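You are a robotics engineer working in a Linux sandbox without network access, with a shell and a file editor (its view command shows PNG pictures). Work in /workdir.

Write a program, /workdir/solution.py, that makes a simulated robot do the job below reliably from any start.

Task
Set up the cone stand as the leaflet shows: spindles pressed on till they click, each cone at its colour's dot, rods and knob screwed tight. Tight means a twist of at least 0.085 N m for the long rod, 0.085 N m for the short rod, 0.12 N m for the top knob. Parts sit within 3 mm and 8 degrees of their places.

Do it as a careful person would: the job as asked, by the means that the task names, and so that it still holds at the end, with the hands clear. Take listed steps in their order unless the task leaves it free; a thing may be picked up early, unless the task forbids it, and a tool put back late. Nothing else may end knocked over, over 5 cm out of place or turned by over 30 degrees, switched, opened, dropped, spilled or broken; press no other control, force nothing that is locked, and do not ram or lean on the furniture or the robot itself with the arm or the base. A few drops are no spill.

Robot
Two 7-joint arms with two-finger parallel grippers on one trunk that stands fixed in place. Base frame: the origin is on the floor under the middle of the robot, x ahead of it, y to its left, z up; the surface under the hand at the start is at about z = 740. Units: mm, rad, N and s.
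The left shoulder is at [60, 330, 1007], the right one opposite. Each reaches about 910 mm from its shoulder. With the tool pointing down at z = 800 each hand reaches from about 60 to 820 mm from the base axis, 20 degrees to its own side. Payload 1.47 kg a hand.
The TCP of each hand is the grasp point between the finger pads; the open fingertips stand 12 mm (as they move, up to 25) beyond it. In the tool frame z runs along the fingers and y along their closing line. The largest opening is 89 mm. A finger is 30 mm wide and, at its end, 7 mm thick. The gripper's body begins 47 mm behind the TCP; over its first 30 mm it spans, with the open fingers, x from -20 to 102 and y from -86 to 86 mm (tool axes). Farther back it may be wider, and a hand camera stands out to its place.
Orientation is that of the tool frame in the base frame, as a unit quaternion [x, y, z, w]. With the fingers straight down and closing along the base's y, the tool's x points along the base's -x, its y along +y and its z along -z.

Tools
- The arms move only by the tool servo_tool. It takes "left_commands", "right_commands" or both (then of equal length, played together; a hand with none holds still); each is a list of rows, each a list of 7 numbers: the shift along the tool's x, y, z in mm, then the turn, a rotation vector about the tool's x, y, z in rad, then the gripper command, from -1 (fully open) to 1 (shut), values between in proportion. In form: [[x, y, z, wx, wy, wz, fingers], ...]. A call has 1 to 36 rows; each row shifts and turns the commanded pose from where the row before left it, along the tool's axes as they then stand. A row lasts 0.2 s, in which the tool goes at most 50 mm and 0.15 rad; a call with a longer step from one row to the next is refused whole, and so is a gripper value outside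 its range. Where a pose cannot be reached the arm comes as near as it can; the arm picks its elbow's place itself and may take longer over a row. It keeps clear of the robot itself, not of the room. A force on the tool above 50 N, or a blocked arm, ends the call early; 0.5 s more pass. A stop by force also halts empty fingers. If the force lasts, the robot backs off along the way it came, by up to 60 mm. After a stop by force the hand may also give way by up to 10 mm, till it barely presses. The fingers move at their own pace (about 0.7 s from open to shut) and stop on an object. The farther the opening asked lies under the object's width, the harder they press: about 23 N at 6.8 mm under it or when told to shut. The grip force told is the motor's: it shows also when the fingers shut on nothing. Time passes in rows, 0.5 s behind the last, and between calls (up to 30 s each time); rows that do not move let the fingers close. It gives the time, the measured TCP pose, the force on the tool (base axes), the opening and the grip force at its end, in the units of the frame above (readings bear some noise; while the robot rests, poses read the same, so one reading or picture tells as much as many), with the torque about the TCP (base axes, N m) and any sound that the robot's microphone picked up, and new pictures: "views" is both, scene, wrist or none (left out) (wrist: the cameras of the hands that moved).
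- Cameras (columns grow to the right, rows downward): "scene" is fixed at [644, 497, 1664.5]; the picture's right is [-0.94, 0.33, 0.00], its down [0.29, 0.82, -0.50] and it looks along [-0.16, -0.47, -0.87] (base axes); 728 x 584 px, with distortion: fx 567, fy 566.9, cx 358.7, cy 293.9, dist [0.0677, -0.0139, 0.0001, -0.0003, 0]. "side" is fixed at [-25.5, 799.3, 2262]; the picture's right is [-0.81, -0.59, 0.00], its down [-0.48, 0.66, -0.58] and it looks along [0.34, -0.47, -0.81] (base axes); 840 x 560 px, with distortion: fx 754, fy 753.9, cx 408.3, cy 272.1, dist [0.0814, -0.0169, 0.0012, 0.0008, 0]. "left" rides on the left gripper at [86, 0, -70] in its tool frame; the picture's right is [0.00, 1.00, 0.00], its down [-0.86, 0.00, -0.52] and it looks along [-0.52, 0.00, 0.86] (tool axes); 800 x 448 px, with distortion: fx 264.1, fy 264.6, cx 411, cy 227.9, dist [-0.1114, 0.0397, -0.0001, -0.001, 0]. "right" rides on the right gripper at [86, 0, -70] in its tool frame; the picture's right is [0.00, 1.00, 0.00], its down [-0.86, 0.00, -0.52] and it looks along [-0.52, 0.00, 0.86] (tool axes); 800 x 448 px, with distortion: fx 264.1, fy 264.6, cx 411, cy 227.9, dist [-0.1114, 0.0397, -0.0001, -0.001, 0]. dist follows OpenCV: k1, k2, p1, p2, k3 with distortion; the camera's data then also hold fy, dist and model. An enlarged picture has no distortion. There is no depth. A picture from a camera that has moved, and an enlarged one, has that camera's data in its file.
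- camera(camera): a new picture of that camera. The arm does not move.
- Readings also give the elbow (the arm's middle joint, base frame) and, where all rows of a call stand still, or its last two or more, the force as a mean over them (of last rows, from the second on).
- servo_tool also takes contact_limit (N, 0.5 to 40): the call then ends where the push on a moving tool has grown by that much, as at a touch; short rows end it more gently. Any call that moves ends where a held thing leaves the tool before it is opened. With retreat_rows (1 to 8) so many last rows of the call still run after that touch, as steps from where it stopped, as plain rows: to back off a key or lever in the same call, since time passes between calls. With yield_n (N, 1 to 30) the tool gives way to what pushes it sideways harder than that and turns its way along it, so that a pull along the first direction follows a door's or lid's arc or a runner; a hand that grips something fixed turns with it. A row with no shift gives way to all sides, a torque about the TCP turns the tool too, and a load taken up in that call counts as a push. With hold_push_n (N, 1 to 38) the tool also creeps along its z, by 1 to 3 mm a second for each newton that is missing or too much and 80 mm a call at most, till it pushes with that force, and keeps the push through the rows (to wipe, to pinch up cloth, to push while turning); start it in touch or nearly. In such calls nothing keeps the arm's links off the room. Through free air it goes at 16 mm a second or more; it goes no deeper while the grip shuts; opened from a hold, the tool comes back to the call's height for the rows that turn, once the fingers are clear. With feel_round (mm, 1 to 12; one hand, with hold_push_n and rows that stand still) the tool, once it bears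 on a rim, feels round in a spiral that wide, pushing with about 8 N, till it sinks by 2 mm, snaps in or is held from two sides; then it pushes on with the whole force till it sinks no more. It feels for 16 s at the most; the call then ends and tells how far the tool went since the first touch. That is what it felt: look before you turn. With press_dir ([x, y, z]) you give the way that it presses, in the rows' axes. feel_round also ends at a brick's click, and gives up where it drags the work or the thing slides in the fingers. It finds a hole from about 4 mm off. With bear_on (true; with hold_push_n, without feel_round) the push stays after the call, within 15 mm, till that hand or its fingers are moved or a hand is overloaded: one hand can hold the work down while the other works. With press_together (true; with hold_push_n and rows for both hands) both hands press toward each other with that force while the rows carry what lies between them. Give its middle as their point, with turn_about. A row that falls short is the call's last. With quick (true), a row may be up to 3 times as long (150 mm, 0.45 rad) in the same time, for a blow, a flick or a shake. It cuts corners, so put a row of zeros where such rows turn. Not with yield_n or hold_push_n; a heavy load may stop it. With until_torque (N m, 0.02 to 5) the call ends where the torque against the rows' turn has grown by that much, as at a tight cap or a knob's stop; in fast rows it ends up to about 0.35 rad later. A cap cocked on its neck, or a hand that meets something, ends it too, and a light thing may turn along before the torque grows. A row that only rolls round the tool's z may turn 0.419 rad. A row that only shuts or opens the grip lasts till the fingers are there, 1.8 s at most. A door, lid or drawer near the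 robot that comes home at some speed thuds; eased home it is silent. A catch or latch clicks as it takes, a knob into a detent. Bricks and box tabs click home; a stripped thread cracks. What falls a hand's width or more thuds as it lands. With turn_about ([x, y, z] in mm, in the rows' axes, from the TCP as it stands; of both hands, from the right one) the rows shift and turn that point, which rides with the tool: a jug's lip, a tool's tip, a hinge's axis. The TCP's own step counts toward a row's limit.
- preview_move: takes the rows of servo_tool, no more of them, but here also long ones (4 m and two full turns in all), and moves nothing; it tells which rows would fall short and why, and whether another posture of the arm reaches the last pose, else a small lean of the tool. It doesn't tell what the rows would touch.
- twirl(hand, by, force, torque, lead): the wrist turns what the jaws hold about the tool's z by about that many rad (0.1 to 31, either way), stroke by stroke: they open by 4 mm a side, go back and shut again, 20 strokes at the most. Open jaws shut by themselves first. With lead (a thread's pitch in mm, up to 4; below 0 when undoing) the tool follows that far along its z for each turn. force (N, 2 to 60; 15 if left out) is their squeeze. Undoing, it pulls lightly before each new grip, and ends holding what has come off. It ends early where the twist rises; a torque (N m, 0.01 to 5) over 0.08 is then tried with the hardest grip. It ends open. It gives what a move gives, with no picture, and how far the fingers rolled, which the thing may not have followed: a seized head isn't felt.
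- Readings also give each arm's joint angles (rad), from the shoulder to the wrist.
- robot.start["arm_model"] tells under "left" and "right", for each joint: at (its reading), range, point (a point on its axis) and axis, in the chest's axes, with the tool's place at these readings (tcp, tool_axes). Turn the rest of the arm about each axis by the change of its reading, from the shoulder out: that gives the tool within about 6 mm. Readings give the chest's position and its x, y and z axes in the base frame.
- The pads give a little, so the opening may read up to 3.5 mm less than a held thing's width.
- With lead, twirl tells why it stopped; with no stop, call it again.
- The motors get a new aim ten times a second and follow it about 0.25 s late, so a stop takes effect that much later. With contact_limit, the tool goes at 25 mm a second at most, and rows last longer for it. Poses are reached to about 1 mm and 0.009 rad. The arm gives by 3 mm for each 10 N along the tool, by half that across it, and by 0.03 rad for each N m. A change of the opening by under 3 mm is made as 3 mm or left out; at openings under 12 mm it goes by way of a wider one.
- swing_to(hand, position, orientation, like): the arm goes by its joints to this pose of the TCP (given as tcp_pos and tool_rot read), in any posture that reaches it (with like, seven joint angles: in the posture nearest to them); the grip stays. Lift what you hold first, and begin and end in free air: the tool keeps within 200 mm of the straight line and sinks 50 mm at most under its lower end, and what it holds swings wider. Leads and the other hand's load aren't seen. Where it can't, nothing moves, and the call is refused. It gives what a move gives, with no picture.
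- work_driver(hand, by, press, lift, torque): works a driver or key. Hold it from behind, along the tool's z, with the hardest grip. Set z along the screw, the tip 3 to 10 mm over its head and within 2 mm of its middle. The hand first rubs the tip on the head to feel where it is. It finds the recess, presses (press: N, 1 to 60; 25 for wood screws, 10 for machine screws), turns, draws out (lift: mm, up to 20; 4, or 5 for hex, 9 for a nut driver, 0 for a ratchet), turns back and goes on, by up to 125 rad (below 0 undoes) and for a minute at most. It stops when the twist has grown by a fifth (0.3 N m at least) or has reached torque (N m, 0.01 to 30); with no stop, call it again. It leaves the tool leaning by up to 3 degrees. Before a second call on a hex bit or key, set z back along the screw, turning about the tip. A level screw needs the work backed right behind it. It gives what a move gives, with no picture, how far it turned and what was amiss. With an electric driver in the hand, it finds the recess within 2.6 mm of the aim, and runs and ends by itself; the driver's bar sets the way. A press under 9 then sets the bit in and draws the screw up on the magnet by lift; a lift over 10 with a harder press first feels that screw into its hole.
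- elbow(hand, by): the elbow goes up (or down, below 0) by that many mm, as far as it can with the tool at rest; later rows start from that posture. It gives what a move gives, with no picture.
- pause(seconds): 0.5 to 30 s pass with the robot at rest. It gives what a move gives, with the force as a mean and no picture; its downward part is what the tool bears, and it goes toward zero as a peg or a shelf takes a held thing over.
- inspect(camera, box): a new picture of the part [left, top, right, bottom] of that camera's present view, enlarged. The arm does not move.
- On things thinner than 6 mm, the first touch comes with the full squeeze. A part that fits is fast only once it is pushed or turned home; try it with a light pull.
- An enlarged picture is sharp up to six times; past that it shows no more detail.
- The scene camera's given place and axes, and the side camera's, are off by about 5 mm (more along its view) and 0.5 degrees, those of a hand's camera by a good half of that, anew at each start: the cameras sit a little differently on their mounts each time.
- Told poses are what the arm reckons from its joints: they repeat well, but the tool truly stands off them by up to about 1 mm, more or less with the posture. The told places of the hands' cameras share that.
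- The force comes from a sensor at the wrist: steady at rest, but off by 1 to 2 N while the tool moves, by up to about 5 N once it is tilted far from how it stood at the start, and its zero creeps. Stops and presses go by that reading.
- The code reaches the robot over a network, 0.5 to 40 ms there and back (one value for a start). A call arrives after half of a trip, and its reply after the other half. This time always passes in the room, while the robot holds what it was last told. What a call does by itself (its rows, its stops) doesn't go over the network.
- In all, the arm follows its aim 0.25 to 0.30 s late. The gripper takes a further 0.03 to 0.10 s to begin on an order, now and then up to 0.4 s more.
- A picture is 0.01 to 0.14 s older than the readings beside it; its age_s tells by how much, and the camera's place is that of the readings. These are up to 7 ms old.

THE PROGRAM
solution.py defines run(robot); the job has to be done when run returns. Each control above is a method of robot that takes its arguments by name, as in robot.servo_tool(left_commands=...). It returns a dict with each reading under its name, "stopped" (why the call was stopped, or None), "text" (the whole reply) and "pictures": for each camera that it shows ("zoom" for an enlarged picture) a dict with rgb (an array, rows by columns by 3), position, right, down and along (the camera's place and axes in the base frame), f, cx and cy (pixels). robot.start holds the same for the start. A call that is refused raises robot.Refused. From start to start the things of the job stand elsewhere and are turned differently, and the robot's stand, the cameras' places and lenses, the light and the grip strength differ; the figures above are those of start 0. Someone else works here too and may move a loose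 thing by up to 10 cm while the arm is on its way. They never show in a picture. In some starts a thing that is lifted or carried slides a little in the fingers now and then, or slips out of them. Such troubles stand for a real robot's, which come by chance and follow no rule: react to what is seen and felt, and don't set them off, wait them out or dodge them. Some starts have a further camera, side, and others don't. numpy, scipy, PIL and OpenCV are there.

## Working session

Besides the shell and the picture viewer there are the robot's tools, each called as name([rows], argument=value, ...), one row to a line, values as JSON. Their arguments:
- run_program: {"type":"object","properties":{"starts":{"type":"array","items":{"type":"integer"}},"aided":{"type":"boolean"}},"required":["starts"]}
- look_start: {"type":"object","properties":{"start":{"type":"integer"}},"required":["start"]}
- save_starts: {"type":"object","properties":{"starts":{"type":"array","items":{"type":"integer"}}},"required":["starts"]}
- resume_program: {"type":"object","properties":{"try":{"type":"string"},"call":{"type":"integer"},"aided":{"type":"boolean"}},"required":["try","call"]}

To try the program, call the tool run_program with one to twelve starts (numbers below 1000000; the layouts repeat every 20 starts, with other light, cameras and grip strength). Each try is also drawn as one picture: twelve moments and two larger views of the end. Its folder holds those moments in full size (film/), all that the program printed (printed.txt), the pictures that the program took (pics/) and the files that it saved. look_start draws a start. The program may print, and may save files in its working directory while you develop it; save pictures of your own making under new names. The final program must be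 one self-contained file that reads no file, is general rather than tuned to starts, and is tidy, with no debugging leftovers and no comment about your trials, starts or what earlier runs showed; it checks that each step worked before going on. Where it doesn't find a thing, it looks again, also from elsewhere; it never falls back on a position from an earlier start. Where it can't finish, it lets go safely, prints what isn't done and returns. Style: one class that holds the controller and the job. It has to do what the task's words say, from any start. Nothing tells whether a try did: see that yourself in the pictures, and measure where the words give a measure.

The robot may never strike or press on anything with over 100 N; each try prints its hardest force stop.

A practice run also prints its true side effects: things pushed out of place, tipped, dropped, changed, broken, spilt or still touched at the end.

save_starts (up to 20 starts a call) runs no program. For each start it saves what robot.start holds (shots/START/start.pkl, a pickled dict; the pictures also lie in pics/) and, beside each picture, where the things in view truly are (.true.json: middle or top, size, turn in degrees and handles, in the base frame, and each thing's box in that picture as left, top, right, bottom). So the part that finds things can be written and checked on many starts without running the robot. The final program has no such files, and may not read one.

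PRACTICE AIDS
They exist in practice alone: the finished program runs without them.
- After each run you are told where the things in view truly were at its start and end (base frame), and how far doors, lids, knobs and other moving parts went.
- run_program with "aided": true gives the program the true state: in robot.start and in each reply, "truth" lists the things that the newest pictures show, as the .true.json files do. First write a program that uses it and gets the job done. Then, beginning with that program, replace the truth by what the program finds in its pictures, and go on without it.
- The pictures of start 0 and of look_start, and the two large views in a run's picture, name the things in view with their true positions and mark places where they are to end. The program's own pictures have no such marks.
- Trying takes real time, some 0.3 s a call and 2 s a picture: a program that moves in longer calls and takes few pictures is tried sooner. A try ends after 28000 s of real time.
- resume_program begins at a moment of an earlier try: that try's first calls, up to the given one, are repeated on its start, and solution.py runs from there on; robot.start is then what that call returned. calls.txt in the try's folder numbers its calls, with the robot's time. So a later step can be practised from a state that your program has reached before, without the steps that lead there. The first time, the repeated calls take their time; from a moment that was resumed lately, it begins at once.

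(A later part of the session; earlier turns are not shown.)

```bash
cd /workdir && cat src/b_arm.py
```

```text
# ---------------------------------------------------------------- the arms

SIDES = {"left": 1, "right": -1}
OTHER = {"left": "right", "right": "left"}
FULL_OPENING = 88.7
CRAMPED = 20
CAMERA_PLACE = np.array([86.5, 0, -69.7])
CAMERA_AXES = np.array([[0, 1, 0], [-0.8549, 0, -0.5188], [-0.5188, 0, 0.8549]])
SIGHT = np.array([-np.sin(16 * DEG), 0, np.cos(16 * DEG)])
UPPER_ARM, FOREARM, WRIST_LENGTH, WRIST_OFFSET = 297.7, 351.1, 247.0, 76.0
UPPER_ARM_CRANK, FOREARM_CRANK = 10.2 * DEG, 12.7 * DEG


def shoulder(hand):
    return np.array([60.0, 330.0 * SIDES[hand], 1007.0])


def tool_down(yaw, lean=0.0):
    """Fingers down, the camera looking toward `yaw`; a lean swings the fingers that way too."""
    return turn(UP * yaw) @ turn([0, -lean, 0]) @ np.diag([-1.0, 1, -1])


def tip_length(opening):
    """How far the fingertips stand beyond the TCP."""
    return np.sqrt(55.0 ** 2 - (opening / 2 - 8.15) ** 2) - 29.7


def neutral_frame(hand, position, z):
    """The tool's axes with the last joint about in the middle of its range."""
    out = unit((position - 150 * z - shoulder(hand)) * [1, 1, 0]) + 0.4 * UP
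    x = unit(out - (out @ z) * z)
    return np.c_[x, np.cross(z, x), z]


def roll_of(hand, position, axes):
    """About how far the last joint is from its middle; the arm's own side has more room."""
    x = neutral_frame(hand, position, axes[:, 2]).T @ axes[:, 0]
    bias = SIDES[hand] * 15 * DEG
    return wrapped(np.arctan2(x[1], x[0]) - bias) + bias


def spare_reach(hand, position, axes):
    z = axes[:, 2]
    span = position - WRIST_LENGTH * z - shoulder(hand)
    return UPPER_ARM + FOREARM - np.hypot(span @ z, np.linalg.norm(span - (span @ z) * z) - WRIST_OFFSET)


def posture(hand, position, axes):
    """The joint angles that reach a pose with the elbow up."""
    side, z = SIDES[hand], axes[:, 2]
    frame = neutral_frame(hand, position, z)
    crank = frame[:, 0]
    for _ in range(3):
        wrist = position - WRIST_LENGTH * z - WRIST_OFFSET * crank - shoulder(hand)
        span, out = np.linalg.norm(wrist), unit(wrist * [1, 1, 0])
        at_shoulder, at_wrist = (np.arccos(min(1, max(-1, (a ** 2 + span ** 2 - b ** 2) / (2 * a * span))))
                                 for a, b in ((UPPER_ARM, FOREARM), (FOREARM, UPPER_ARM)))
        upper, lower = np.arcsin(wrist[2] / span) + np.array([at_shoulder + UPPER_ARM_CRANK, -at_wrist - FOREARM_CRANK])
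        forearm = np.cos(lower) * out + np.sin(lower) * UP
        crank = unit(forearm - (forearm @ z) * z)
    twist = np.arctan2(z[1] * out[0] - z[0] * out[1], z @ (np.sin(lower) * out - np.cos(lower) * UP))
    roll = roll_of(hand, position, axes) - np.arctan2(crank @ frame[:, 1], crank @ frame[:, 0])
    return np.array([-side * np.arctan2(out[1], out[0]), np.pi / 2 - upper, 0, upper - lower,
                     -side * twist, np.arccos(forearm @ z), -side * roll])


def wrist_locks(joints):
    """Whether a posture is at or past the straight wrist, where the arm has to flip."""
    return joints[5] < 0.22 or abs(joints[4]) > 2.2


def gripper_boxes(opening):
    """The gripper as boxes (low corner, high corner) in the tool frame."""
    tip, half = tip_length(opening), opening / 2
    boxes = [((-20, -38, -80), (20, 38, -47)), ((-38, -42, -250), (38, 42, -80)), ((-62, -26, -135), (-30, 26, -80))]
    for width, inner, outer, low, high in ((15, 0, 7, 0, 16), (15, 0, 13, 16, 36), (13, 3, 22, 36, 48), (13, 0, 36, 48, 72)):
        boxes += [((-width, half + inner, tip - high), (width, half + outer, tip - low)),
                  ((-width, -half - outer, tip - high), (width, -half - inner, tip - low))]
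    return np.array(boxes + [((30, -8, -135), (72, 8, -78)), ((70, -16, -100), (106, 16, -53))], float)


def box_corners(boxes):
    picks = np.array(np.meshgrid([0, 1], [0, 1], [0, 1])).reshape(3, -1).T
    return boxes[:, picks, np.arange(3)]


def hand_surface(position, axes, opening):
    """Points all over a gripper."""
    shares = np.array(list(product(np.linspace(0, 1, 4), np.linspace(0, 1, 4), np.linspace(0, 1, 7))))
    points = [low + shares * (high - low) for low, high in gripper_boxes(opening)]
    return position + np.vstack(points) @ axes.T


def clearance(position, axes, opening, hold, cloud):
    """How near (up to 30 mm) the gripper, and any part in it, comes to the points of a cloud."""
    boxes = gripper_boxes(opening)
    if hold is None:
        cloud = cloud[cloud[:, 2] > position[2] + (box_corners(boxes) @ axes[2]).min() - 1]
    local = (cloud - position) @ axes
    local = local[(abs(local - [20, 0, -45]) < [150, 125, 240]).all(axis=1)]
    gaps = np.maximum(np.maximum(boxes[:, 0] - local[:, None], local[:, None] - boxes[:, 1]), 0)
    room = np.sqrt((gaps ** 2).sum(axis=2).min(initial=900))
    if hold is not None:
        room = min(room, distance_to(hold, local).min(initial=30))
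        if hold.kind == "ring":
            height = (local - hold.foot) @ hold.axis
            outward = np.linalg.norm(local - point_on(hold, height), axis=1) - RING_RADIUS - RING_WIRE
            room = min(room, np.hypot(np.maximum(outward, 0), height).min(initial=30))
    return float(room)


def strain(hand, position, axes):
    """How awkward a pose is for an arm; infinite where it won't do."""
    spare, roll = spare_reach(hand, position, axes), abs(roll_of(hand, position, axes))
    inward = np.linalg.norm((position - WRIST_LENGTH * axes[:, 2] - shoulder(hand))[:2])
    if spare < 4 or roll > 2.65 or inward < 150 or SIDES[hand] * position[1] < -240:
        return np.inf
    joints = posture(hand, position, axes)
    if wrist_locks(joints) or abs(joints[6]) > 2.8:
        return np.inf
    return max(0, 30 - spare) / 10 + 0.15 * roll ** 2 + max(0, 280 - inward) / 40 + 6 * max(0, 0.55 - joints[5])


def squeeze(room):
    """The cost of passing an obstacle that closely."""
    return max(0, 14 - room) / 4 + CRAMPED * (room < 2.5)


def stop_pose(hand, stop):
    """A stop on a route is a position, the fingers' direction and the wrist's roll."""
    position, z, roll = stop
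    return position, neutral_frame(hand, position, z) @ turn(UP * roll)


def stops_along(route, step):
    """Stops at most `step` apart along a route's straight legs; a radian counts as 110 mm."""
    stops = []
    for (a, a_z, a_roll), (b, b_z, b_roll) in zip(route, route[1:]):
        tilt = turn_vector(swing(a_z, b_z))
        count = int(np.ceil(max(np.linalg.norm(b - a), 110 * (abs(b_roll - a_roll) + np.linalg.norm(tilt))) / step - 0.005))
        stops += [(a + w * (b - a), turn(w * tilt) @ a_z, a_roll + w * (b_roll - a_roll)) for w in np.arange(1, count + 1) / max(count, 1)]
    return stops


def raised(hand, stop, height):
    """A stop lifted to some height, and drawn in toward the shoulder as far as the arm's reach demands."""
    position = np.r_[stop[0][:2], max(height, stop[0][2])]
    inward = unit((shoulder(hand) - position) * [1, 1, 0])
    for _ in range(40):
        if position[2] == stop[0][2] or spare_reach(hand, *stop_pose(hand, (position, *stop[1:]))) > 6:
            break
        position = position + 8 * inward
    return (position, *stop[1:])


def routes(hand, start, goal, lowest, detours):
    """Ways from stop to stop that cross at some height or above it, the shortest first."""
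    found = [[start, goal]] if np.linalg.norm((goal[0] - start[0])[:2]) < 60 or min(start[0][2], goal[0][2]) >= lowest else []
    halfway = (unit(start[1] + goal[1]), (start[2] + goal[2]) / 2)
    for height in max(lowest, min(start[0][2], goal[0][2])) + np.array([0, 20, 45, 70, 100, 135, 175, 220, 280]):
        for detour in [[]] + [[raised(hand, (np.r_[spot[:2], 0], *halfway), height)] for spot in detours]:
            found.append([start, raised(hand, start, height), *detour, raised(hand, goal, height), goal])
    return sorted(found, key=lambda route: sum(np.linalg.norm(b[0] - a[0]) for a, b in zip(route, route[1:])))


def vantage(hand, target, eye, yaw):
    """The tool's pose that puts its camera at an eye point, or as near as it can, looking at a target."""
    outward = (eye - shoulder(hand)) * [1, 1, 0]
    eye = eye + unit(outward) * max(0, 400 - np.linalg.norm(outward))
    for _ in range(40):
        axes = swing(tool_down(yaw) @ SIGHT, unit(target - eye)) @ tool_down(yaw)
        position = eye - axes @ CAMERA_PLACE
        if spare_reach(hand, position, axes) > 20:
            break
        eye = eye - 15 * unit(outward)
    return position, axes


# ---------------------------------------------------------------- grasps

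# tips: how far above its foot the fingertips hold a part from its top end; width: the part's width there;
# room: the opening that clears it; cover: how much of its foot end the fingers may hide to pass it to the other hand.
GRIPS = {
    "spindle": Record(tips=32, width=8, room=24, cover=19),
    "pad": Record(tips=1.5, width=50, room=66, cover=0),
    "holder": Record(tips=16, width=29.5, room=46, cover=12),
    "long rod": Record(tips=70, width=18, room=36, cover=55),
    "short rod": Record(tips=38, width=18, room=36, cover=33),
    "cone": Record(tips=60, width=38.5, room=58, cover=42),
    "ring": Record(tips=6, width=22, room=40, cover=0),
    "knob": Record(tips=2.5, width=28, room=46, cover=6),
}
FINGER_HALF = 15.0
SPINS = np.arange(0, 360, 10) * DEG
STANDING = np.cos(37 * DEG)


def grasp(tip, axes, width, room, covered):
    """A grasp, given by where the middle of the fingertips' edge comes to be once they shut."""
    return Record(position=tip - axes[:, 2] * tip_length(width), axes=axes, width=width, room=room, covered=covered)


def top_grasp(thing, spin, lean, tips=0.0, narrow=0):
    """From the part's top end, as it is fitted; the fingers may lean in their own plane for reach."""
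    grip = GRIPS[thing.kind]
    axes = frame_about(thing.axis) @ tool_down(spin, lean)
    aside = 7.0 if lean and grip.tips < 8 else 0.0
    height = max(tips, grip.tips, 1.5 + (FINGER_HALF - aside) * abs(np.sin(lean)))
    return grasp(point_on(thing, height) - axes[:, 0] * aside * np.sign(lean), axes, grip.width, grip.room - narrow, 0)


def foot_grasp(thing, spin, lean, narrow=0):
    """From the foot end of a part that stands upside down."""
    cover = GRIPS[thing.kind].cover
    width = 2 * radius_at(thing.kind, 1.0)
    return grasp(point_on(thing, cover), frame_about(-thing.axis) @ tool_down(spin, lean), width, width + 18 - narrow, cover)


def side_grasp(thing, floor, way, pitch, rock, cover, lift, narrow=0):
    """Across a lying part, the fingers hiding it up to `cover` from its foot; None where they can't get below its axis."""
    along = way * unit(thing.axis * [1, 1, 0])
    axes = np.c_[along, np.cross(along, UP), -UP] @ turn([rock, 0, 0]) @ turn([0, pitch, 0])
    width = 2 * radius_at(thing.kind, np.linspace(max(cover - 2 * FINGER_HALF, 1), cover, 30)).max()
    centre = point_on(thing, cover - FINGER_HALF)
    centre[2] = max(min(centre[2], point_on(thing, np.clip(cover - FINGER_HALF, 0, SHAPES[thing.kind].length))[2]), floor + width / 2)
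    slant = FINGER_HALF * abs(np.sin(pitch)) + (width / 2 + 10) * abs(np.sin(rock))
    depth = min(centre[2] - floor - 1.5 - slant, 12) - lift
    covered = cover if abs(pitch) < 0.3 else np.inf
    return grasp(centre + axes[:, 2] * depth / -axes[2, 2], axes, width, width + 14 - narrow, covered) if depth > 2 else None


def can_pass(kind, covered):
    """Whether a grasp leaves enough of a part's top end free for the other hand."""
    return covered <= max(GRIPS[kind].cover, GRIPS[kind].tips - 3)


def grasp_styles(thing, floor, lean):
    """The ways to take a loose part, each as a cost and a function that gives the grasp from the part's pose."""
    if thing.axis[2] > STANDING:
        others = [(10 + 6 * abs(tilt), tilt) for tilt in np.array([-30, -15, 15, 30]) * DEG]
        return [(cost, partial(top_grasp, spin=spin, lean=tilt)) for cost, tilt in [(0, lean)] + others for spin in SPINS]
    if thing.axis[2] < -STANDING:
        return [(6 * abs(tilt), partial(foot_grasp, spin=spin, lean=tilt)) for spin in SPINS for tilt in (0, -0.26, 0.26)]
    grip, length = GRIPS[thing.kind], SHAPES[thing.kind].length
    covers = {grip.cover - 10, grip.cover - 6, grip.cover, max(grip.cover, grip.tips - 4), length / 2 + FINGER_HALF, length + 10}
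    pitches, rocks = (0, -0.25, 0.25, -0.5, 0.5, -0.75, 0.75), (0, -0.14, 0.14, -0.3, 0.3, -0.5, 0.5)
    return [(6 * abs(pitch) + 10 * abs(rock) + lift / 2
             + (abs(cover - grip.cover) / 6 if can_pass(thing.kind, cover) and abs(pitch) < 0.3 else 10),
             partial(side_grasp, floor=floor, way=way, pitch=pitch, rock=rock, cover=cover, lift=lift))
            for way, pitch, rock, cover, lift in product((1, -1), pitches, rocks, covers, (0, 2.5, 4.5, 8)) if cover > 4]


def approach(thing, grip):
    """The direction from which the fingers come to a part."""
    return thing.axis if thing.axis[2] > STANDING else -grip.axes[:, 2]


def hover_over(thing, grip):
    """The place above a grasp from which the fingertips clear the part and the camera sees it well."""
    way = approach(thing, grip)
    return grip.position + way / way[2] * (surface(thing)[:, 2].max() + 62 - grip.position[2])


def hold_of(thing, position, axes):
    """A part as the fingers hold it: in the tool's frame, and centred between them. `up` is its upright when put down."""
    hold = carried(thing, -axes.T @ position, axes.T)
    axis = unit(hold.axis * [1, 0, 1])
    up = axis if axis[2] < -STANDING else axes[2]
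    if thing.kind in ("pad", "ring") and axis[2] >= -STANDING:
        up = unit(np.array([np.copysign(0.85, -axis[0] * axis[2]), 0, -1]))
    return moved(hold, foot=hold.foot * [1, 0, 1], axis=axis, up=up, cover=(), shown=WHOLE)


def upright_pose(hold, foot, spin):
    """The tool's pose that stands a held part with its foot at some place."""
    axes = turn(UP * spin) @ swing(tool_down(0) @ hold.axis, UP) @ tool_down(0)
    return foot - axes @ hold.foot, axes


def sighting_pose(position, axes, height):
    """Above a pose and a little behind it, so that the camera sees past a held part."""
    return position + UP * (height + 22) - 28 * unit(axes[:, 0] * [1, 1, 0]), axes


# ---------------------------------------------------------------- the steps

# seat: the height of a part's foot over the plate; mate: what it goes onto, and that thing's seat;
# twist (N m): the least that counts as tight, and what is aimed at. The rods get more than the knob, which turns them too.
FITS = {
    "spindle": Record(seat=0, mate="stud", mate_seat=0, twist=None),
    "pad": Record(seat=0, mate="spindle", mate_seat=0, twist=None),
    "holder": Record(seat=12, mate="spindle", mate_seat=0, twist=None),
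    "long rod": Record(seat=0, mate="centre stud", mate_seat=0, twist=(0.13, 0.18)),
    "short rod": Record(seat=95, mate="long rod", mate_seat=0, twist=(0.13, 0.18)),
    "cone": Record(seat=9, mate="holder", mate_seat=12, twist=None),
    "ring": Record(seat=157.8, mate="short rod", mate_seat=95, twist=None),
    "knob": Record(seat=175.8, mate="short rod", mate_seat=95, twist=(0.14, 0.16)),
}
AT_CORNERS = ("spindle", "pad", "holder", "cone")


def entry_of(kind):
    """How far above its seat a part first meets what it goes onto."""
    fit = FITS[kind]
    return (SHAPES["spindle"].length if kind == "cone" else fit.mate_seat + SHAPES[fit.mate].length) - fit.seat


class Mishap(Exception):
    """A step went wrong in a way that a fresh look may put right."""
```

```bash
cd /workdir && cat src/c_base.py
```

```text
class ConeStand:
    """The controller and the job."""

    def __init__(self, robot):
        self.robot = robot
        self.now = dict(robot.start)
        self.lens = {hand: robot.start["pictures"][hand] for hand in SIDES}
        self.fix = {hand: np.zeros(6) for hand in SIDES}
        self.white = {hand: np.full(3, 220.0) for hand in SIDES}
        self.jaws = {hand: -1.0 for hand in SIDES}
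        self.aim = {hand: self.pose(hand) for hand in SIDES}
        self.holds = {hand: None for hand in SIDES}
        self.world = Record(plate=part("plate", [560, 0, 740 + PLATE_THICK], yaw=0.0),
                            trays=[], walls=[], easel=np.zeros((0, 3)), pegs=[], loose=[], mistaken=[], blocked=[])
        self.steps = []
        self.clicked = False

    # ------------------------------------------------------------ moving

    def call(self, tool, **arguments):
        reply = getattr(self.robot, tool)(**arguments)
        self.now.update(reply)
        self.clicked |= any(line.startswith("heard") and "snap" in line for line in reply["text"].splitlines())
        return reply

    def pose(self, hand):
        return np.array(self.now[hand + "_tcp_pos"], float), Rotation.from_quat(self.now[hand + "_tool_rot"]).as_matrix()

    def opening(self, hand):
        return self.now[hand + "_opening"]

    def roll(self, hand):
        return -SIDES[hand] * self.now[hand + "_joint angles"][6]

    def in_hand(self, hand):
        return carried(self.holds[hand], *self.pose(hand))

    def check_holds(self):
        for hand, hold in self.holds.items():
            if hold and self.opening(hand) < max(FULL_OPENING * (1 - self.jaws[hand]) / 2 + 1, 0.4 * hold.width):
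                self.holds[hand] = None
                raise Mishap(f"the {hold.kind} slipped out of the fingers")

    def still(self, hand, count):
        return [[0.0] * 6 + [self.jaws[hand]] for _ in range(count)]

    def servo(self, hand, rows, **options):
        for first in range(0, len(rows), 36):
            batch = rows[first:first + 36]
            reply = self.call("servo_tool", views="none", **{hand + "_commands": batch}, **options)
            self.follow_aim(hand, batch, bool(reply["stopped"]) or "hold_push_n" in options)
            self.check_holds()
            if reply["stopped"]:
                break
        return reply

    def follow_aim(self, hand, rows, broken_off):
        """Keeps track of the commanded pose, which the tool only follows to within its joints' play."""
        position, axes = self.aim[hand]
        path = [(position, axes)]
        for row in rows:
            position, axes = position + axes @ row[:3], axes @ turn(row[3:6])
            path.append((position, axes))
        told, told_axes = self.pose(hand)
        if broken_off:
            position, axes = min(path, key=lambda p: np.linalg.norm(p[0] - told) + 200 * np.linalg.norm(p[1] - told_axes))
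            way = path[-1][0] - path[0][0]
            way = unit(way) if np.linalg.norm(way) > 0.1 else axes[:, 2]
            position = position + way * (way @ (told - position))
        off, off_turn = told - position, turn_vector(told_axes @ axes.T)
        share = 0.3 if np.linalg.norm(path[-1][0] - path[0][0]) > 25 else 0.0
        self.aim[hand] = (position + off * (1 if np.linalg.norm(off) > 3 else share),
                          turn(off_turn * (1 if np.linalg.norm(off_turn) > 0.02 else share / 3)) @ axes)

    def move(self, hand, position, axes=None, step=30.0, **options):
        """A short, straight move."""
        start, start_axes = self.aim[hand]
        shift = start_axes.T @ (position - start)
        rotation = np.zeros(3) if axes is None else turn_vector(start_axes.T @ axes)
        count = int(max(np.linalg.norm(shift) / step, np.linalg.norm(rotation) / 0.14)) + 1
        rows = [[*map(float, np.r_[shift @ turn(rotation * i / count), rotation] / count), self.jaws[hand]] for i in range(count)]
        return self.servo(hand, rows, **options)

    def shift(self, hand, by, **options):
        return self.move(hand, self.aim[hand][0] + by, **options)

    def move_exactly(self, hand, position, axes):
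        self.move(hand, position, axes)
        for _ in range(2):
            told, told_axes = self.pose(hand)
            if np.linalg.norm(position - told) > 0.25 or np.linalg.norm(axes - told_axes) > 0.006:
                self.shift(hand, position - told, axes=axes @ told_axes.T @ self.aim[hand][1])

    def feel_along(self, hand, goal, enough, limit=4):
        """Goes gently straight toward a goal till it meets something. Gives whether it got within some distance of it.

        A stop farther off is tried again, as the force reading wavers while the tool moves.
        """
        way = unit(goal - self.pose(hand)[0])
        for _ in range(3):
            reply = self.shift(hand, way * (way @ (goal - self.pose(hand)[0])), step=4, contact_limit=limit)
            if not reply["stopped"] or way @ (goal - self.pose(hand)[0]) <= enough:
                return True
        return False

    def lift(self, hand, height):
        """Lifts the held part with a light pull. Gives whether it came free."""
        return self.feel_along(hand, self.pose(hand)[0] + UP * height, 3, limit=6)

    def swing_arm(self, hand, stop):
        """A move by the joints that keeps the elbow up."""
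        position, axes = stop_pose(hand, stop)
        like, roll = posture(hand, position, axes), -SIDES[hand] * stop[2]
        like[4:] = (0, 0, roll) if wrist_locks(like) else (like[4], like[5], np.clip(roll + wrapped(like[6] - roll), -3, 3))
        try:
            self.call("swing_to", hand=hand, position=position.tolist(), like=like.tolist(),
                      orientation=Rotation.from_matrix(axes).as_quat().tolist())
            self.aim[hand] = self.pose(hand)
            self.check_holds()
        except self.robot.Refused:
            self.move(hand, position, axes)

    def obstacles(self, hand=None, but=None):
        """Points on all that a hand might run into; on the other hand too if it's said which one moves."""
        world, plate = self.world, self.world.plate
        clouds = [surface(thing) for thing in world.loose + world.pegs + parts_on(plate) if thing is not but]
        clouds += [rim_of(tray, margin, 80)[0] for tray in world.trays for margin in (0, RIM_WIDTH)]
        clouds += [on_plate(plate, grid(PLATE_HALF, 9)), on_plate(plate, np.vstack([CORNERS * STUD_OFFSET + 8 * UP, 10 * UP]))]
        clouds += [hand_surface(*self.pose(OTHER[hand]), self.opening(OTHER[hand]))] if hand else []
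        return np.vstack(clouds + [world.easel])

    def plan_route(self, hand, position, axes):
        """The shortest way to a pose that keeps clear of everything, and by how much it falls short of that, if at all.

        A load is carried low. An empty hand crosses over all loose things nearby, as they may have been moved.
        """
        here, here_axes = self.pose(hand)
        cloud, hold, opening = self.obstacles(hand), self.holds[hand], self.opening(hand)
        start = (here, here_axes[:, 2], self.roll(hand) + wrapped(roll_of(hand, here, here_axes) - self.roll(hand)))
        goal = (position, axes[:, 2], roll_of(hand, position, axes))
        ends = [(stop[0], clearance(*stop_pose(hand, stop), opening, hold, cloud) - 1) for stop in (start, goal)]

        def shortfall(stop):
            pose = stop_pose(hand, stop)
            needed = min(16, *(room + 0.15 * np.linalg.norm(stop[0] - end) for end, room in ends))
            return max(needed - clearance(*pose, opening, hold, cloud), -spare_reach(hand, *pose) - 3)

        line, centre = np.linspace(here, position, 12)[:, :2], self.world.plate.foot
        tops = [surface(thing)[:, 2].max() for thing in self.world.loose
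                if not hold and np.linalg.norm(line - thing.foot[:2], axis=1).min() < 190]
        lowest = max(tops + [centre[2]]) + 17 + max(30, hold.foot[2] if hold else 0)
        detours = [centre + 150 * heading(a * DEG) for a in (90, 135, 180, 225, 270)] + [(here + position) / 2 - [130, 0, 0]]
        best = (None, np.inf)
        for route in routes(hand, start, goal, lowest, detours):
            worst = 0.0
            for stop in stops_along(route, 14):
                worst = max(worst, shortfall(stop))
                if worst >= best[1]:
                    break
            best = min(best, (route, worst), key=lambda option: option[1])
            if worst == 0:
                break
        return best

    def travel(self, hand, position, axes):
        route, shortfall = self.plan_route(hand, position, axes)
        if shortfall > 13:
            raise Mishap("there's no clear way for the arm")
        for stop in stops_along(route, 150):
            self.swing_arm(hand, stop)
        self.call("pause", seconds=0.5)
        self.aim[hand] = self.pose(hand)
        if np.linalg.norm(self.pose(hand)[0] - position) > 10:
            raise Mishap("the arm didn't get where it was sent")

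    def park(self, hand):
        place = np.array([400.0, 370.0 * SIDES[hand], 1060.0])
        if np.linalg.norm(self.pose(hand)[0] - place) > 10:
            self.travel(hand, place, tool_down(np.pi))

    def set_jaws(self, hand, opening):
        self.jaws[hand] = float(np.clip(1 - 2 * opening / FULL_OPENING, -1, 1))
        self.servo(hand, self.still(hand, 1))

    def let_go(self, hand, opening):
        self.holds[hand] = None
        self.set_jaws(hand, opening)

    # ------------------------------------------------------------ looking

    def look(self, hand, points, margin=12):
        """An enlarged picture of some points, from where the hand now is."""
        position, axes = self.pose(hand)
        lens = self.lens[hand]
        size = np.array(lens["rgb"].shape[1::-1])
        q = ((np.reshape(points, (-1, 3)) - position) @ axes - CAMERA_PLACE) @ CAMERA_AXES.T
        flat = np.clip(q[:, :2] / np.maximum(q[:, 2:], 1), -1.5, 1.5)
        square = (flat ** 2).sum(axis=1, keepdims=True)
        pixels = flat * (1 + lens["dist"][0] * square + lens["dist"][1] * square ** 2) * lens["f"] + [lens["cx"], lens["cy"]]
        half = size / 2 * np.clip(((np.ptp(pixels, axis=0) + 2 * margin) / size).max(), 1 / 5.5, 1)
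        centre = np.clip((pixels.min(axis=0) + pixels.max(axis=0)) / 2, half, size - half)
        box = [float(v) for v in np.r_[centre - half, centre + half]]
        return self.view_of(hand, self.call("inspect", camera=hand, box=box)["pictures"]["zoom"], self.opening(hand), self.fix[hand])

    def view_of(self, hand, picture, opening, fix):
        """A hand camera's picture, with the tool's pose and the pixels that its own gripper covers."""
        view = make_view(picture, fix)
        view.white = self.white[hand]
        view.axes = Rotation.from_matrix(np.c_[picture["right"], picture["down"], picture["along"]] @ CAMERA_AXES).as_matrix()
        view.position = picture["position"] - view.axes @ CAMERA_PLACE
        for corners in box_corners(gripper_boxes(opening)[np.r_[0, 3:11]]):
            blot_out(view, view.position + corners @ view.axes.T)
        return view
```

```bash
cd /workdir && sed -n 1,310p src/d_job.py
```

```text
    def look_at(self, hand, thing, margin=10):
        return self.look(hand, (surface(thing)[:, None] + margin * CORNERS).reshape(-1, 3), 0)

    def go_to_see(self, hand, target, eye, yaw=np.pi):
        """Takes a hand's camera to an eye point, or higher where something is in the way."""
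        self.park(OTHER[hand])
        cloud = self.obstacles(hand)
        poses = [vantage(hand, target, eye + UP * lift, yaw) for lift in range(0, 160, 20)]
        clear = (pose for pose in poses if clearance(*pose, self.opening(hand), self.holds[hand], cloud) > 20)
        self.travel(hand, *next(clear, poses[-1]))

    def wide_view(self, hand):
        """The part of the camera's picture that the fingers leave free."""
        rows, columns = self.lens[hand]["rgb"].shape[:2]
        left = float(np.clip(self.lens[hand]["cx"] - 0.306 * columns, 0, 0.388 * columns))
        picture = self.call("inspect", camera=hand, box=[left, 0.0, left + 0.612 * columns, 0.612 * rows])["pictures"]["zoom"]
        return self.view_of(hand, picture, self.opening(hand), self.fix[hand])

    def find_plate(self, hand):
        """Looks for the plate from above where it was, then from further places."""
        plate = self.world.plate
        for dx, dy in ((0, 0), (-90, 130), (-90, -130), (60, 0)):
            target = plate.foot + [dx, dy, 0]
            self.go_to_see(hand, target, target + [-20, 40 * SIDES[hand], 375])
            view = self.wide_view(hand)
            found = search_plate(view, plate, 260, np.arange(-45, 45, 5) * DEG)
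            if found.score > 0.7:
                ray = found.foot - view.eye
                found = moved(found, foot=found.foot + ray / ray[2] * (plate.foot[2] - found.foot[2]))
                self.world.plate = refine([view], found, slack=(3, 3, 0.01), lean=0.001)
                return
        raise Mishap("the plate isn't in sight")

    def calibrate(self, hand):
        """Finds how a hand's camera sits on its mount from views of the plate. Gives those views."""
        side = SIDES[hand]
        for _ in range(3):
            centre, views = self.world.plate.foot, []
            for dx, dy, yaw in ((-170, 0, 20), (-20, 20, 50), (-30, -140, 90), (70, 0, 180), (-80, 40, 180), (-30, 150, 270)):
                self.go_to_see(hand, centre, centre + [dx, dy * side, 240], yaw * side * DEG)
                views.append(self.look(hand, centre + 100 * CORNERS, 0))
            fix, plate, misfit = mounting_error(views, self.world.plate)
            if misfit < 0.7:
                views = [self.view_of(hand, view.picture, self.opening(hand), fix) for view in views]
                whites = [colour_at(view, on_plate(plate, grid(60, 15))) for view in views]
                self.white[hand] = np.median([white for white in whites if white is not None], axis=0)
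                self.fix[hand], self.world.plate = fix, plate
                return [moved(view, white=self.white[hand]) for view in views]
            self.find_plate(hand)
        raise Mishap(f"the {hand} camera can't be calibrated")

    def dot_colours(self, views):
        """The colour of the dot at each of the plate's corners."""
        places = on_plate(self.world.plate, CORNERS * DOT_OFFSET)
        seen = [[colour_name(200 * shade(view, rgb)) for view in views for rgb in [colour_at(view, place + circle(4, 8)[0])]
                 if rgb is not None] for place in places]
        return max(permutations(COLOURS), key=lambda order: sum(names.count(name) for names, name in zip(seen, order)))

    def survey(self, lost=None, resting=None):
        """Looks over the whole table and notes the trays, the leaflet and every loose part.

        `lost` is a kind of part that may have fallen, and `resting` one part that is known already.
        """
        world, views = self.world, []
        for hand, side in SIDES.items():
            stations = [(170, 70, 130, 130), (170, 70, 340, 340), (40, 40, 360, 360), (40, 40, 150, 150),
                        (-90, -70, 130, 130), (-90, -70, 340, 340), (-220, -170, 360, 360), (-220, -170, 150, 150)]
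            further = [(0, -60, 0, 50), (0, 60, 0, 50), (-170, -130, -10, 20), (290, 100, 250, 240), (250, 70, 470, 370)]
            for dx, eye_dx, dy, eye_dy in stations + (further if lost else []):
                self.go_to_see(hand, world.plate.foot + [dx, dy * side, -10], world.plate.foot + [eye_dx, eye_dy * side, 320])
                views.append(self.wide_view(hand))
        for view, thing in product(views, parts_on(world.plate)):
            if SHAPES[thing.kind].length > 60:
                blot_out(view, surface(thing))
        world.trays, world.walls = find_trays_and_leaflet(views, world.plate)
        world.easel = np.vstack([world.easel[:0]] + [easel_points(wall, world.plate.foot[2] - PLATE_THICK) for wall in world.walls])
        wanted = {kind: sum(step.kind == kind for step in self.to_do()) for kind in SURE}
        world.loose = find_parts(views, world, [resting] if resting else [], wanted, lost)

    def seated(self, step, seat):
        """A step's part as it should sit, with the fitted parts that may hide it."""
        cover = [thing for thing in parts_on(self.world.plate)
                 if thing.kind != "pad" and 20 < np.linalg.norm((thing.foot - seat)[:2]) < 80]
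        return part(step.kind, seat, colour=step.colour, cover=cover)

    def find_on_seat(self, step):
        """A step's part if it is on its seat or part of the way down onto it, else None."""
        thing, entry, views = self.seated(step, self.seat_of(step)), entry_of(step.kind), []
        hand = "left" if thing.foot[1] > 0 else "right"
        for dy in (-45, 45):
            self.go_to_see(hand, middle(thing), point_on(thing, SHAPES[step.kind].length + 190) + [-50, dy, 0])
            views.append(self.look(hand, stacked(surface(thing), (0, entry)), 25))
        seen = settle(views, best_fit(views, [thing], stacked(grid(4, 1), np.arange(0, entry + 2, 2)), 1.0), 1.5)
        return seen if seen.score > SURE[step.kind] - 0.1 and seen.colour == step.colour else None

    # ------------------------------------------------------------ planning

    def to_do(self):
        return [step for step in self.steps if step.name not in [done.name for done in self.world.plate.parts]]

    def seat_of(self, step):
        return on_plate(self.world.plate, step.foot)

    def plan_seating(self, hand, hold, step):
        """The cost of the best way to hold a part over its seat, and the tool's spin about the upright for that."""
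        cloud, seat, entry = self.obstacles(), self.seat_of(step), entry_of(step.kind)
        spins = SPINS
        if hold.spoke.any():
            has, wants = upright_pose(hold, seat, 0)[1] @ hold.spoke, turn(UP * self.world.plate.yaw) @ step.spoke
            spins = np.arctan2(wants[1], wants[0]) - np.arctan2(has[1], has[0]) + np.arange(3) * 2 * np.pi / 3

        def cost(spin):
            pose = upright_pose(hold, seat, spin)
            sighting = sighting_pose(*pose, entry)
            effort = max(strain(hand, *pose), strain(hand, pose[0] + UP * (entry + 14), pose[1]), strain(hand, *sighting))
            if effort == np.inf:
                return effort
            return (effort + squeeze(clearance(*pose, GRIPS[step.kind].room, None, cloud))
                    + squeeze(clearance(*sighting, GRIPS[step.kind].width, hold, cloud) - 4))

        return min((cost(spin), spin) for spin in spins)

    def plan_pick(self, hand, thing, lean):
        """The cost of the best grasp of a loose part, and a function that gives that grasp from the part's pose."""
        world, cloud = self.world, self.obstacles(but=thing)
        cloud = cloud[np.linalg.norm((cloud - thing.foot)[:, :2], axis=1) < 330]
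        floor = float(floor_at(world, point_on(thing, np.array([0, 10.0]))).min())
        best = (np.inf, None)
        for cost, style in sorted(grasp_styles(thing, floor, lean), key=lambda option: option[0]):
            grip = style(thing) if cost < best[0] else None
            if grip is None or strain(hand, grip.position, grip.axes) == np.inf:
                continue
            hover = hover_over(thing, grip)
            cost += max(strain(hand, place, grip.axes) for place in (grip.position, hover))
            cost += CRAMPED * (hand_surface(grip.position, grip.axes, grip.width)[:, 2].min() < floor - 0.5)
            cost += sum(8 for other in world.blocked if np.linalg.norm(other.position - grip.position) < 8
                        and abs(other.axes[:, 1] @ grip.axes[:, 1]) > 0.85)
            for narrow in (0, 8) if cost < best[0] else ():
                room = min(clearance(grip.position, grip.axes, gap, None, cloud) for gap in (grip.room - narrow, grip.width))
                if cost + narrow / 4 + squeeze(room) < best[0] and clearance(grip.position, grip.axes, grip.room, None, world.easel) > 4:
                    above = min(clearance(hover + UP * height, grip.axes, grip.room - narrow, None, cloud) for height in range(0, 150, 25))
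                    total = cost + narrow / 4 + squeeze(min(room, above - 2)) if above > 3 else np.inf
                    best = min(best, (total, partial(style, narrow=narrow)), key=lambda option: option[0])
        return best

    def plan_fetch(self, step):
        """Which hand takes which part, and how. A part that doesn't stand goes by way of the other hand."""
        things = [thing for thing in self.world.loose if (thing.kind, thing.colour) == (step.kind, step.colour)]
        things = [thing for thing in things if np.linalg.norm((thing.foot - self.seat_of(step))[:2]) < 10] or things
        if not things:
            self.world.mistaken.clear()
            raise Mishap(f"no {step.name} is in sight")
        sample_part, plans, picks = part(step.kind, np.zeros(3)), [], {}
        for hand, lean in product(SIDES, np.arange(0, -31, -10) * DEG):
            grip = top_grasp(sample_part, 0, lean)
            may_fit = lean == 0 or step.kind in AT_CORNERS
            seating = self.plan_seating(hand, hold_of(sample_part, grip.position, grip.axes), step)[0] if may_fit else np.inf
            for number, thing in enumerate(things):
                stands = thing.axis[2] > STANDING
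                picker, key = (hand, (hand, number, lean)) if stands else (OTHER[hand], (hand, number))
                if key not in picks:
                    picks[key] = self.plan_pick(picker, thing, lean)
                doubt = 30 * max(0, SURE[step.kind] - thing.score)
                in_the_way = within(moved(self.world.plate, half=PLATE_HALF), middle(thing))
                cost = picks[key][0] + min(seating, 40) - 7 * lean + doubt + (not stands) - 15 * in_the_way
                plans.append(Record(cost=cost, hand=hand, picker=picker, thing=thing, style=picks[key][1], lean=lean,
                                    cramped=picks[key][0] >= CRAMPED))
        return min(plans, key=lambda plan: plan.cost)

    def blocker_of(self, thing):
        """The part that is most in the way of the fingers at another one, and that lifts off; None if there's none."""
        points = surface(thing)
        gaps = [(distance_to(other, points).min(), other) for other in self.world.loose if other is not thing]
        for other in parts_on(self.world.plate):
            if other.kind == "cone":
                gaps.append((distance_to(other, points).min(), other))
            elif other.kind == "ring":
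                gaps.append((np.linalg.norm((points - other.foot)[:, :2], axis=1).min() - 2 * RING_RADIUS, other))
        return min(gaps + [(45, None)], key=lambda option: option[0])[1]

    def can_seat(self, hand, step):
        """Whether a part is held so that it can be fitted; a part for the middle has to be straight in the hand."""
        hold = self.holds[hand]
        held_well = angle(hold.axis, -UP) < (35 if step.kind in AT_CORNERS else 4) * DEG
        return held_well and self.plan_seating(hand, hold, step)[0] < 40

    def plan_handover(self, giver, lean):
        """The giver's pose that offers its part, top end first, and a function that gives the other hand's grasp."""
        taker, hold = OTHER[giver], self.holds[giver]
        cloud, tips = self.obstacles(), hold.covered + 3
        options = []
        for height, rise in product((930, 1000, 1070), (45 * DEG, 20 * DEG, 0)):
            axis = np.array([0, SIDES[taker] * np.cos(rise), np.sin(rise)])
            thing = part(hold.kind, [430, 0, height] - axis * 10, axis)
            styles = [partial(top_grasp, spin=spin, lean=lean, tips=tips) for spin in SPINS[::3]]
            takes = [(strain(taker, grip.position, grip.axes), grip, style) for style in styles for grip in [style(thing)]]
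            takes = [(effort + squeeze(clearance(grip.position, grip.axes, grip.room, None, cloud) - 16), grip, style)
                     for effort, grip, style in takes if effort < np.inf]
            for spin in SPINS[::3]:
                axes = frame_about(axis) @ turn(UP * spin) @ frame_about(hold.axis).T
                position = thing.foot - axes @ hold.foot
                effort = strain(giver, position, axes) + 4 * (axes[2, 2] + 1) + 4 * (1 - axis[2]) + (height - 930) / 200
                if effort == np.inf or axes[2, 2] > 0.1 or axes[1, 2] * SIDES[giver] > -0.2:
                    continue
                effort += squeeze(clearance(position, axes, hold.width, hold, cloud) - 16)
                body = hand_surface(position, axes, hold.width + 16)
                options += [(effort + more + 3 * abs(axes[:, 1] @ grip.axes[:, 1])
                             + squeeze(clearance(grip.position, grip.axes, grip.room, None, body)),
                             (position, axes), style) for more, grip, style in takes]
        if not options:
            raise Mishap(f"the {hold.kind} can't be passed on")
        return min(options, key=lambda option: option[0])[1:]

    # ------------------------------------------------------------ taking and putting down

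    def close_on(self, hand, thing, grip, away):
        """Goes in along a direction to a grasp, shuts the fingers and checks that they hold the part."""
        gap = (self.pose(hand)[0] - grip.position) @ away
        self.move_exactly(hand, grip.position + away * gap, grip.axes)
        if not self.feel_along(hand, self.pose(hand)[0] - away * gap, 3, limit=5):
            self.shift(hand, away * gap)
            self.world.blocked.append(grip)
            raise Mishap(f"the fingers met something beside the {thing.kind}")
        position, axes = self.pose(hand)
        self.set_jaws(hand, grip.width - 4.5 if thing.kind == "pad" else 0)
        position = position + away * (away @ (self.pose(hand)[0] - position))
        if not -3.5 < self.opening(hand) - grip.width < 3:
            self.set_jaws(hand, grip.room)
            self.shift(hand, away * gap)
            raise Mishap(f"the fingers missed the {thing.kind}")
        self.holds[hand] = moved(hold_of(thing, position, axes), width=self.opening(hand), covered=grip.covered)

    def sight_part(self, hand, thing, play, hinge=None):
        """A part's pose from close by; from a second place too where its height isn't sure."""
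        views = [self.look_at(hand, thing)]
        if play:
            (position, axes), cloud = self.pose(hand), self.obstacles(hand)

            def room(shift):
                way = [clearance(position + share * shift, axes, self.opening(hand), None, cloud) for share in (0.3, 0.6, 1)]
                return min(12, spare_reach(hand, position + shift, axes), *way)

            shifts = [axes @ shift for shift in ([0, 60, -25], [0, -60, -25], [0, 35, -35], [0, -35, -35], [50, 0, -25], [-40, 0, -25])]
            self.shift(hand, max(shifts + [50 * UP], key=room))
            views.append(self.look_at(hand, thing))
            self.move(hand, position)
        return settle(views, thing, play, hinge)

    def pick(self, hand, thing, style):
        """Looks closely at a loose part and shuts the fingers on it."""
        if style is None:
            raise Mishap(f"the {thing.kind} is out of reach")
        world, grip = self.world, style(thing)
        self.park(OTHER[hand])
        self.set_jaws(hand, grip.room)
        self.travel(hand, hover_over(thing, grip), grip.axes)
        seen = self.sight_part(hand, thing, height_play(world, thing))
        if seen.score < SURE[thing.kind] - 0.1:
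            seen = max(seen, self.sight_part(hand, moved(thing, play=6.0), 6.0), key=lambda fit: fit.score)
        if seen.score < SURE[thing.kind] - 0.2 or seen.colour != thing.colour:
            world.mistaken.append(thing)
            raise Mishap(f"the {thing.kind} isn't where it was")
        world.loose = [seen if other is thing else other for other in world.loose]
        if abs(seen.axis[2]) < 0.995:
            cost, style = self.plan_pick(hand, seen, style.keywords.get("lean", 0) * (seen.axis[2] > STANDING))
            if cost == np.inf:
                raise Mishap(f"the {thing.kind} can't be gripped where it lies")
            grip = style(seen)
            self.set_jaws(hand, grip.room)
            self.travel(hand, hover_over(seen, grip), grip.axes)
        self.close_on(hand, seen, style(seen), approach(seen, style(seen)))
        world.loose = [other for other in world.loose if other is not seen]
        if "rod" in seen.kind and seen.axis[2] > STANDING and floor_at(world, seen.foot) < world.plate.foot[2]:
            world.pegs.append(part("stud", seen.foot))

    def hand_over(self, giver, lean):
        taker = OTHER[giver]
        pose, style = self.plan_handover(giver, lean)
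        self.travel(giver, *pose)
        thing = self.in_hand(giver)
        grip = style(thing)
        self.set_jaws(taker, grip.room)
        self.travel(taker, grip.position + thing.axis * (SHAPES[thing.kind].length - GRIPS[thing.kind].tips + 35), grip.axes)
        thing, hinge = moved(thing, shown=(thing.covered, np.inf)), self.pose(giver)[1][:, 1]
        seen = self.sight_part(taker, thing, 2.0, hinge)
        if seen.score < 0.5:
            seen = max(seen, self.sight_part(taker, thing, 8.0, hinge), key=lambda fit: fit.score)
        self.close_on(taker, seen, style(seen), seen.axis)
        self.let_go(giver, self.opening(giver) + 16)
        self.shift(giver, -70 * self.pose(giver)[1][:, 2])

    def put_down(self, hand):
        """Sets a held part on a free spot of a tray or the table: standing if it's held from its top, else as it was."""
        world, hold, cloud = self.world, self.holds[hand], self.obstacles()
        known = cv2.convexHull(np.float32(np.vstack([on_plate(world.plate, CORNERS * PLATE_HALF)]
                                                    + [rim_of(tray, 0, 9)[0] for tray in world.trays])[:, :2]))
        body = surface(hold) - middle(hold)
        radius = np.linalg.norm(np.cross(body, hold.up), axis=1).max()
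        level = moved(hold, foot=middle(hold) + hold.up * (body @ hold.up).min(), axis=hold.up)
        options = []
        for spot in world.plate.foot + grid(360, 20):
            spot[2] = floor_at(world, spot)
            room = np.linalg.norm((cloud - spot)[cloud[:, 2] < spot[2] + 120, :2], axis=1).min() - radius
            if inside(known, spot) > 45 and room > 12:
                for position, axes in (upright_pose(level, spot, spin) for spin in SPINS[::4]):
                    cost = strain(hand, position + 30 * UP, axes) + np.linalg.norm(spot[:2] - [450, 0]) / 60 - min(room, 45) / 15
                    options.append((cost + 1.5 * (spot[2] < world.plate.foot[2] - PLATE_THICK + 1), position, axes))
        options = sorted(options, key=lambda option: option[0])[:60]
        if not options or options[0][0] == np.inf:
```

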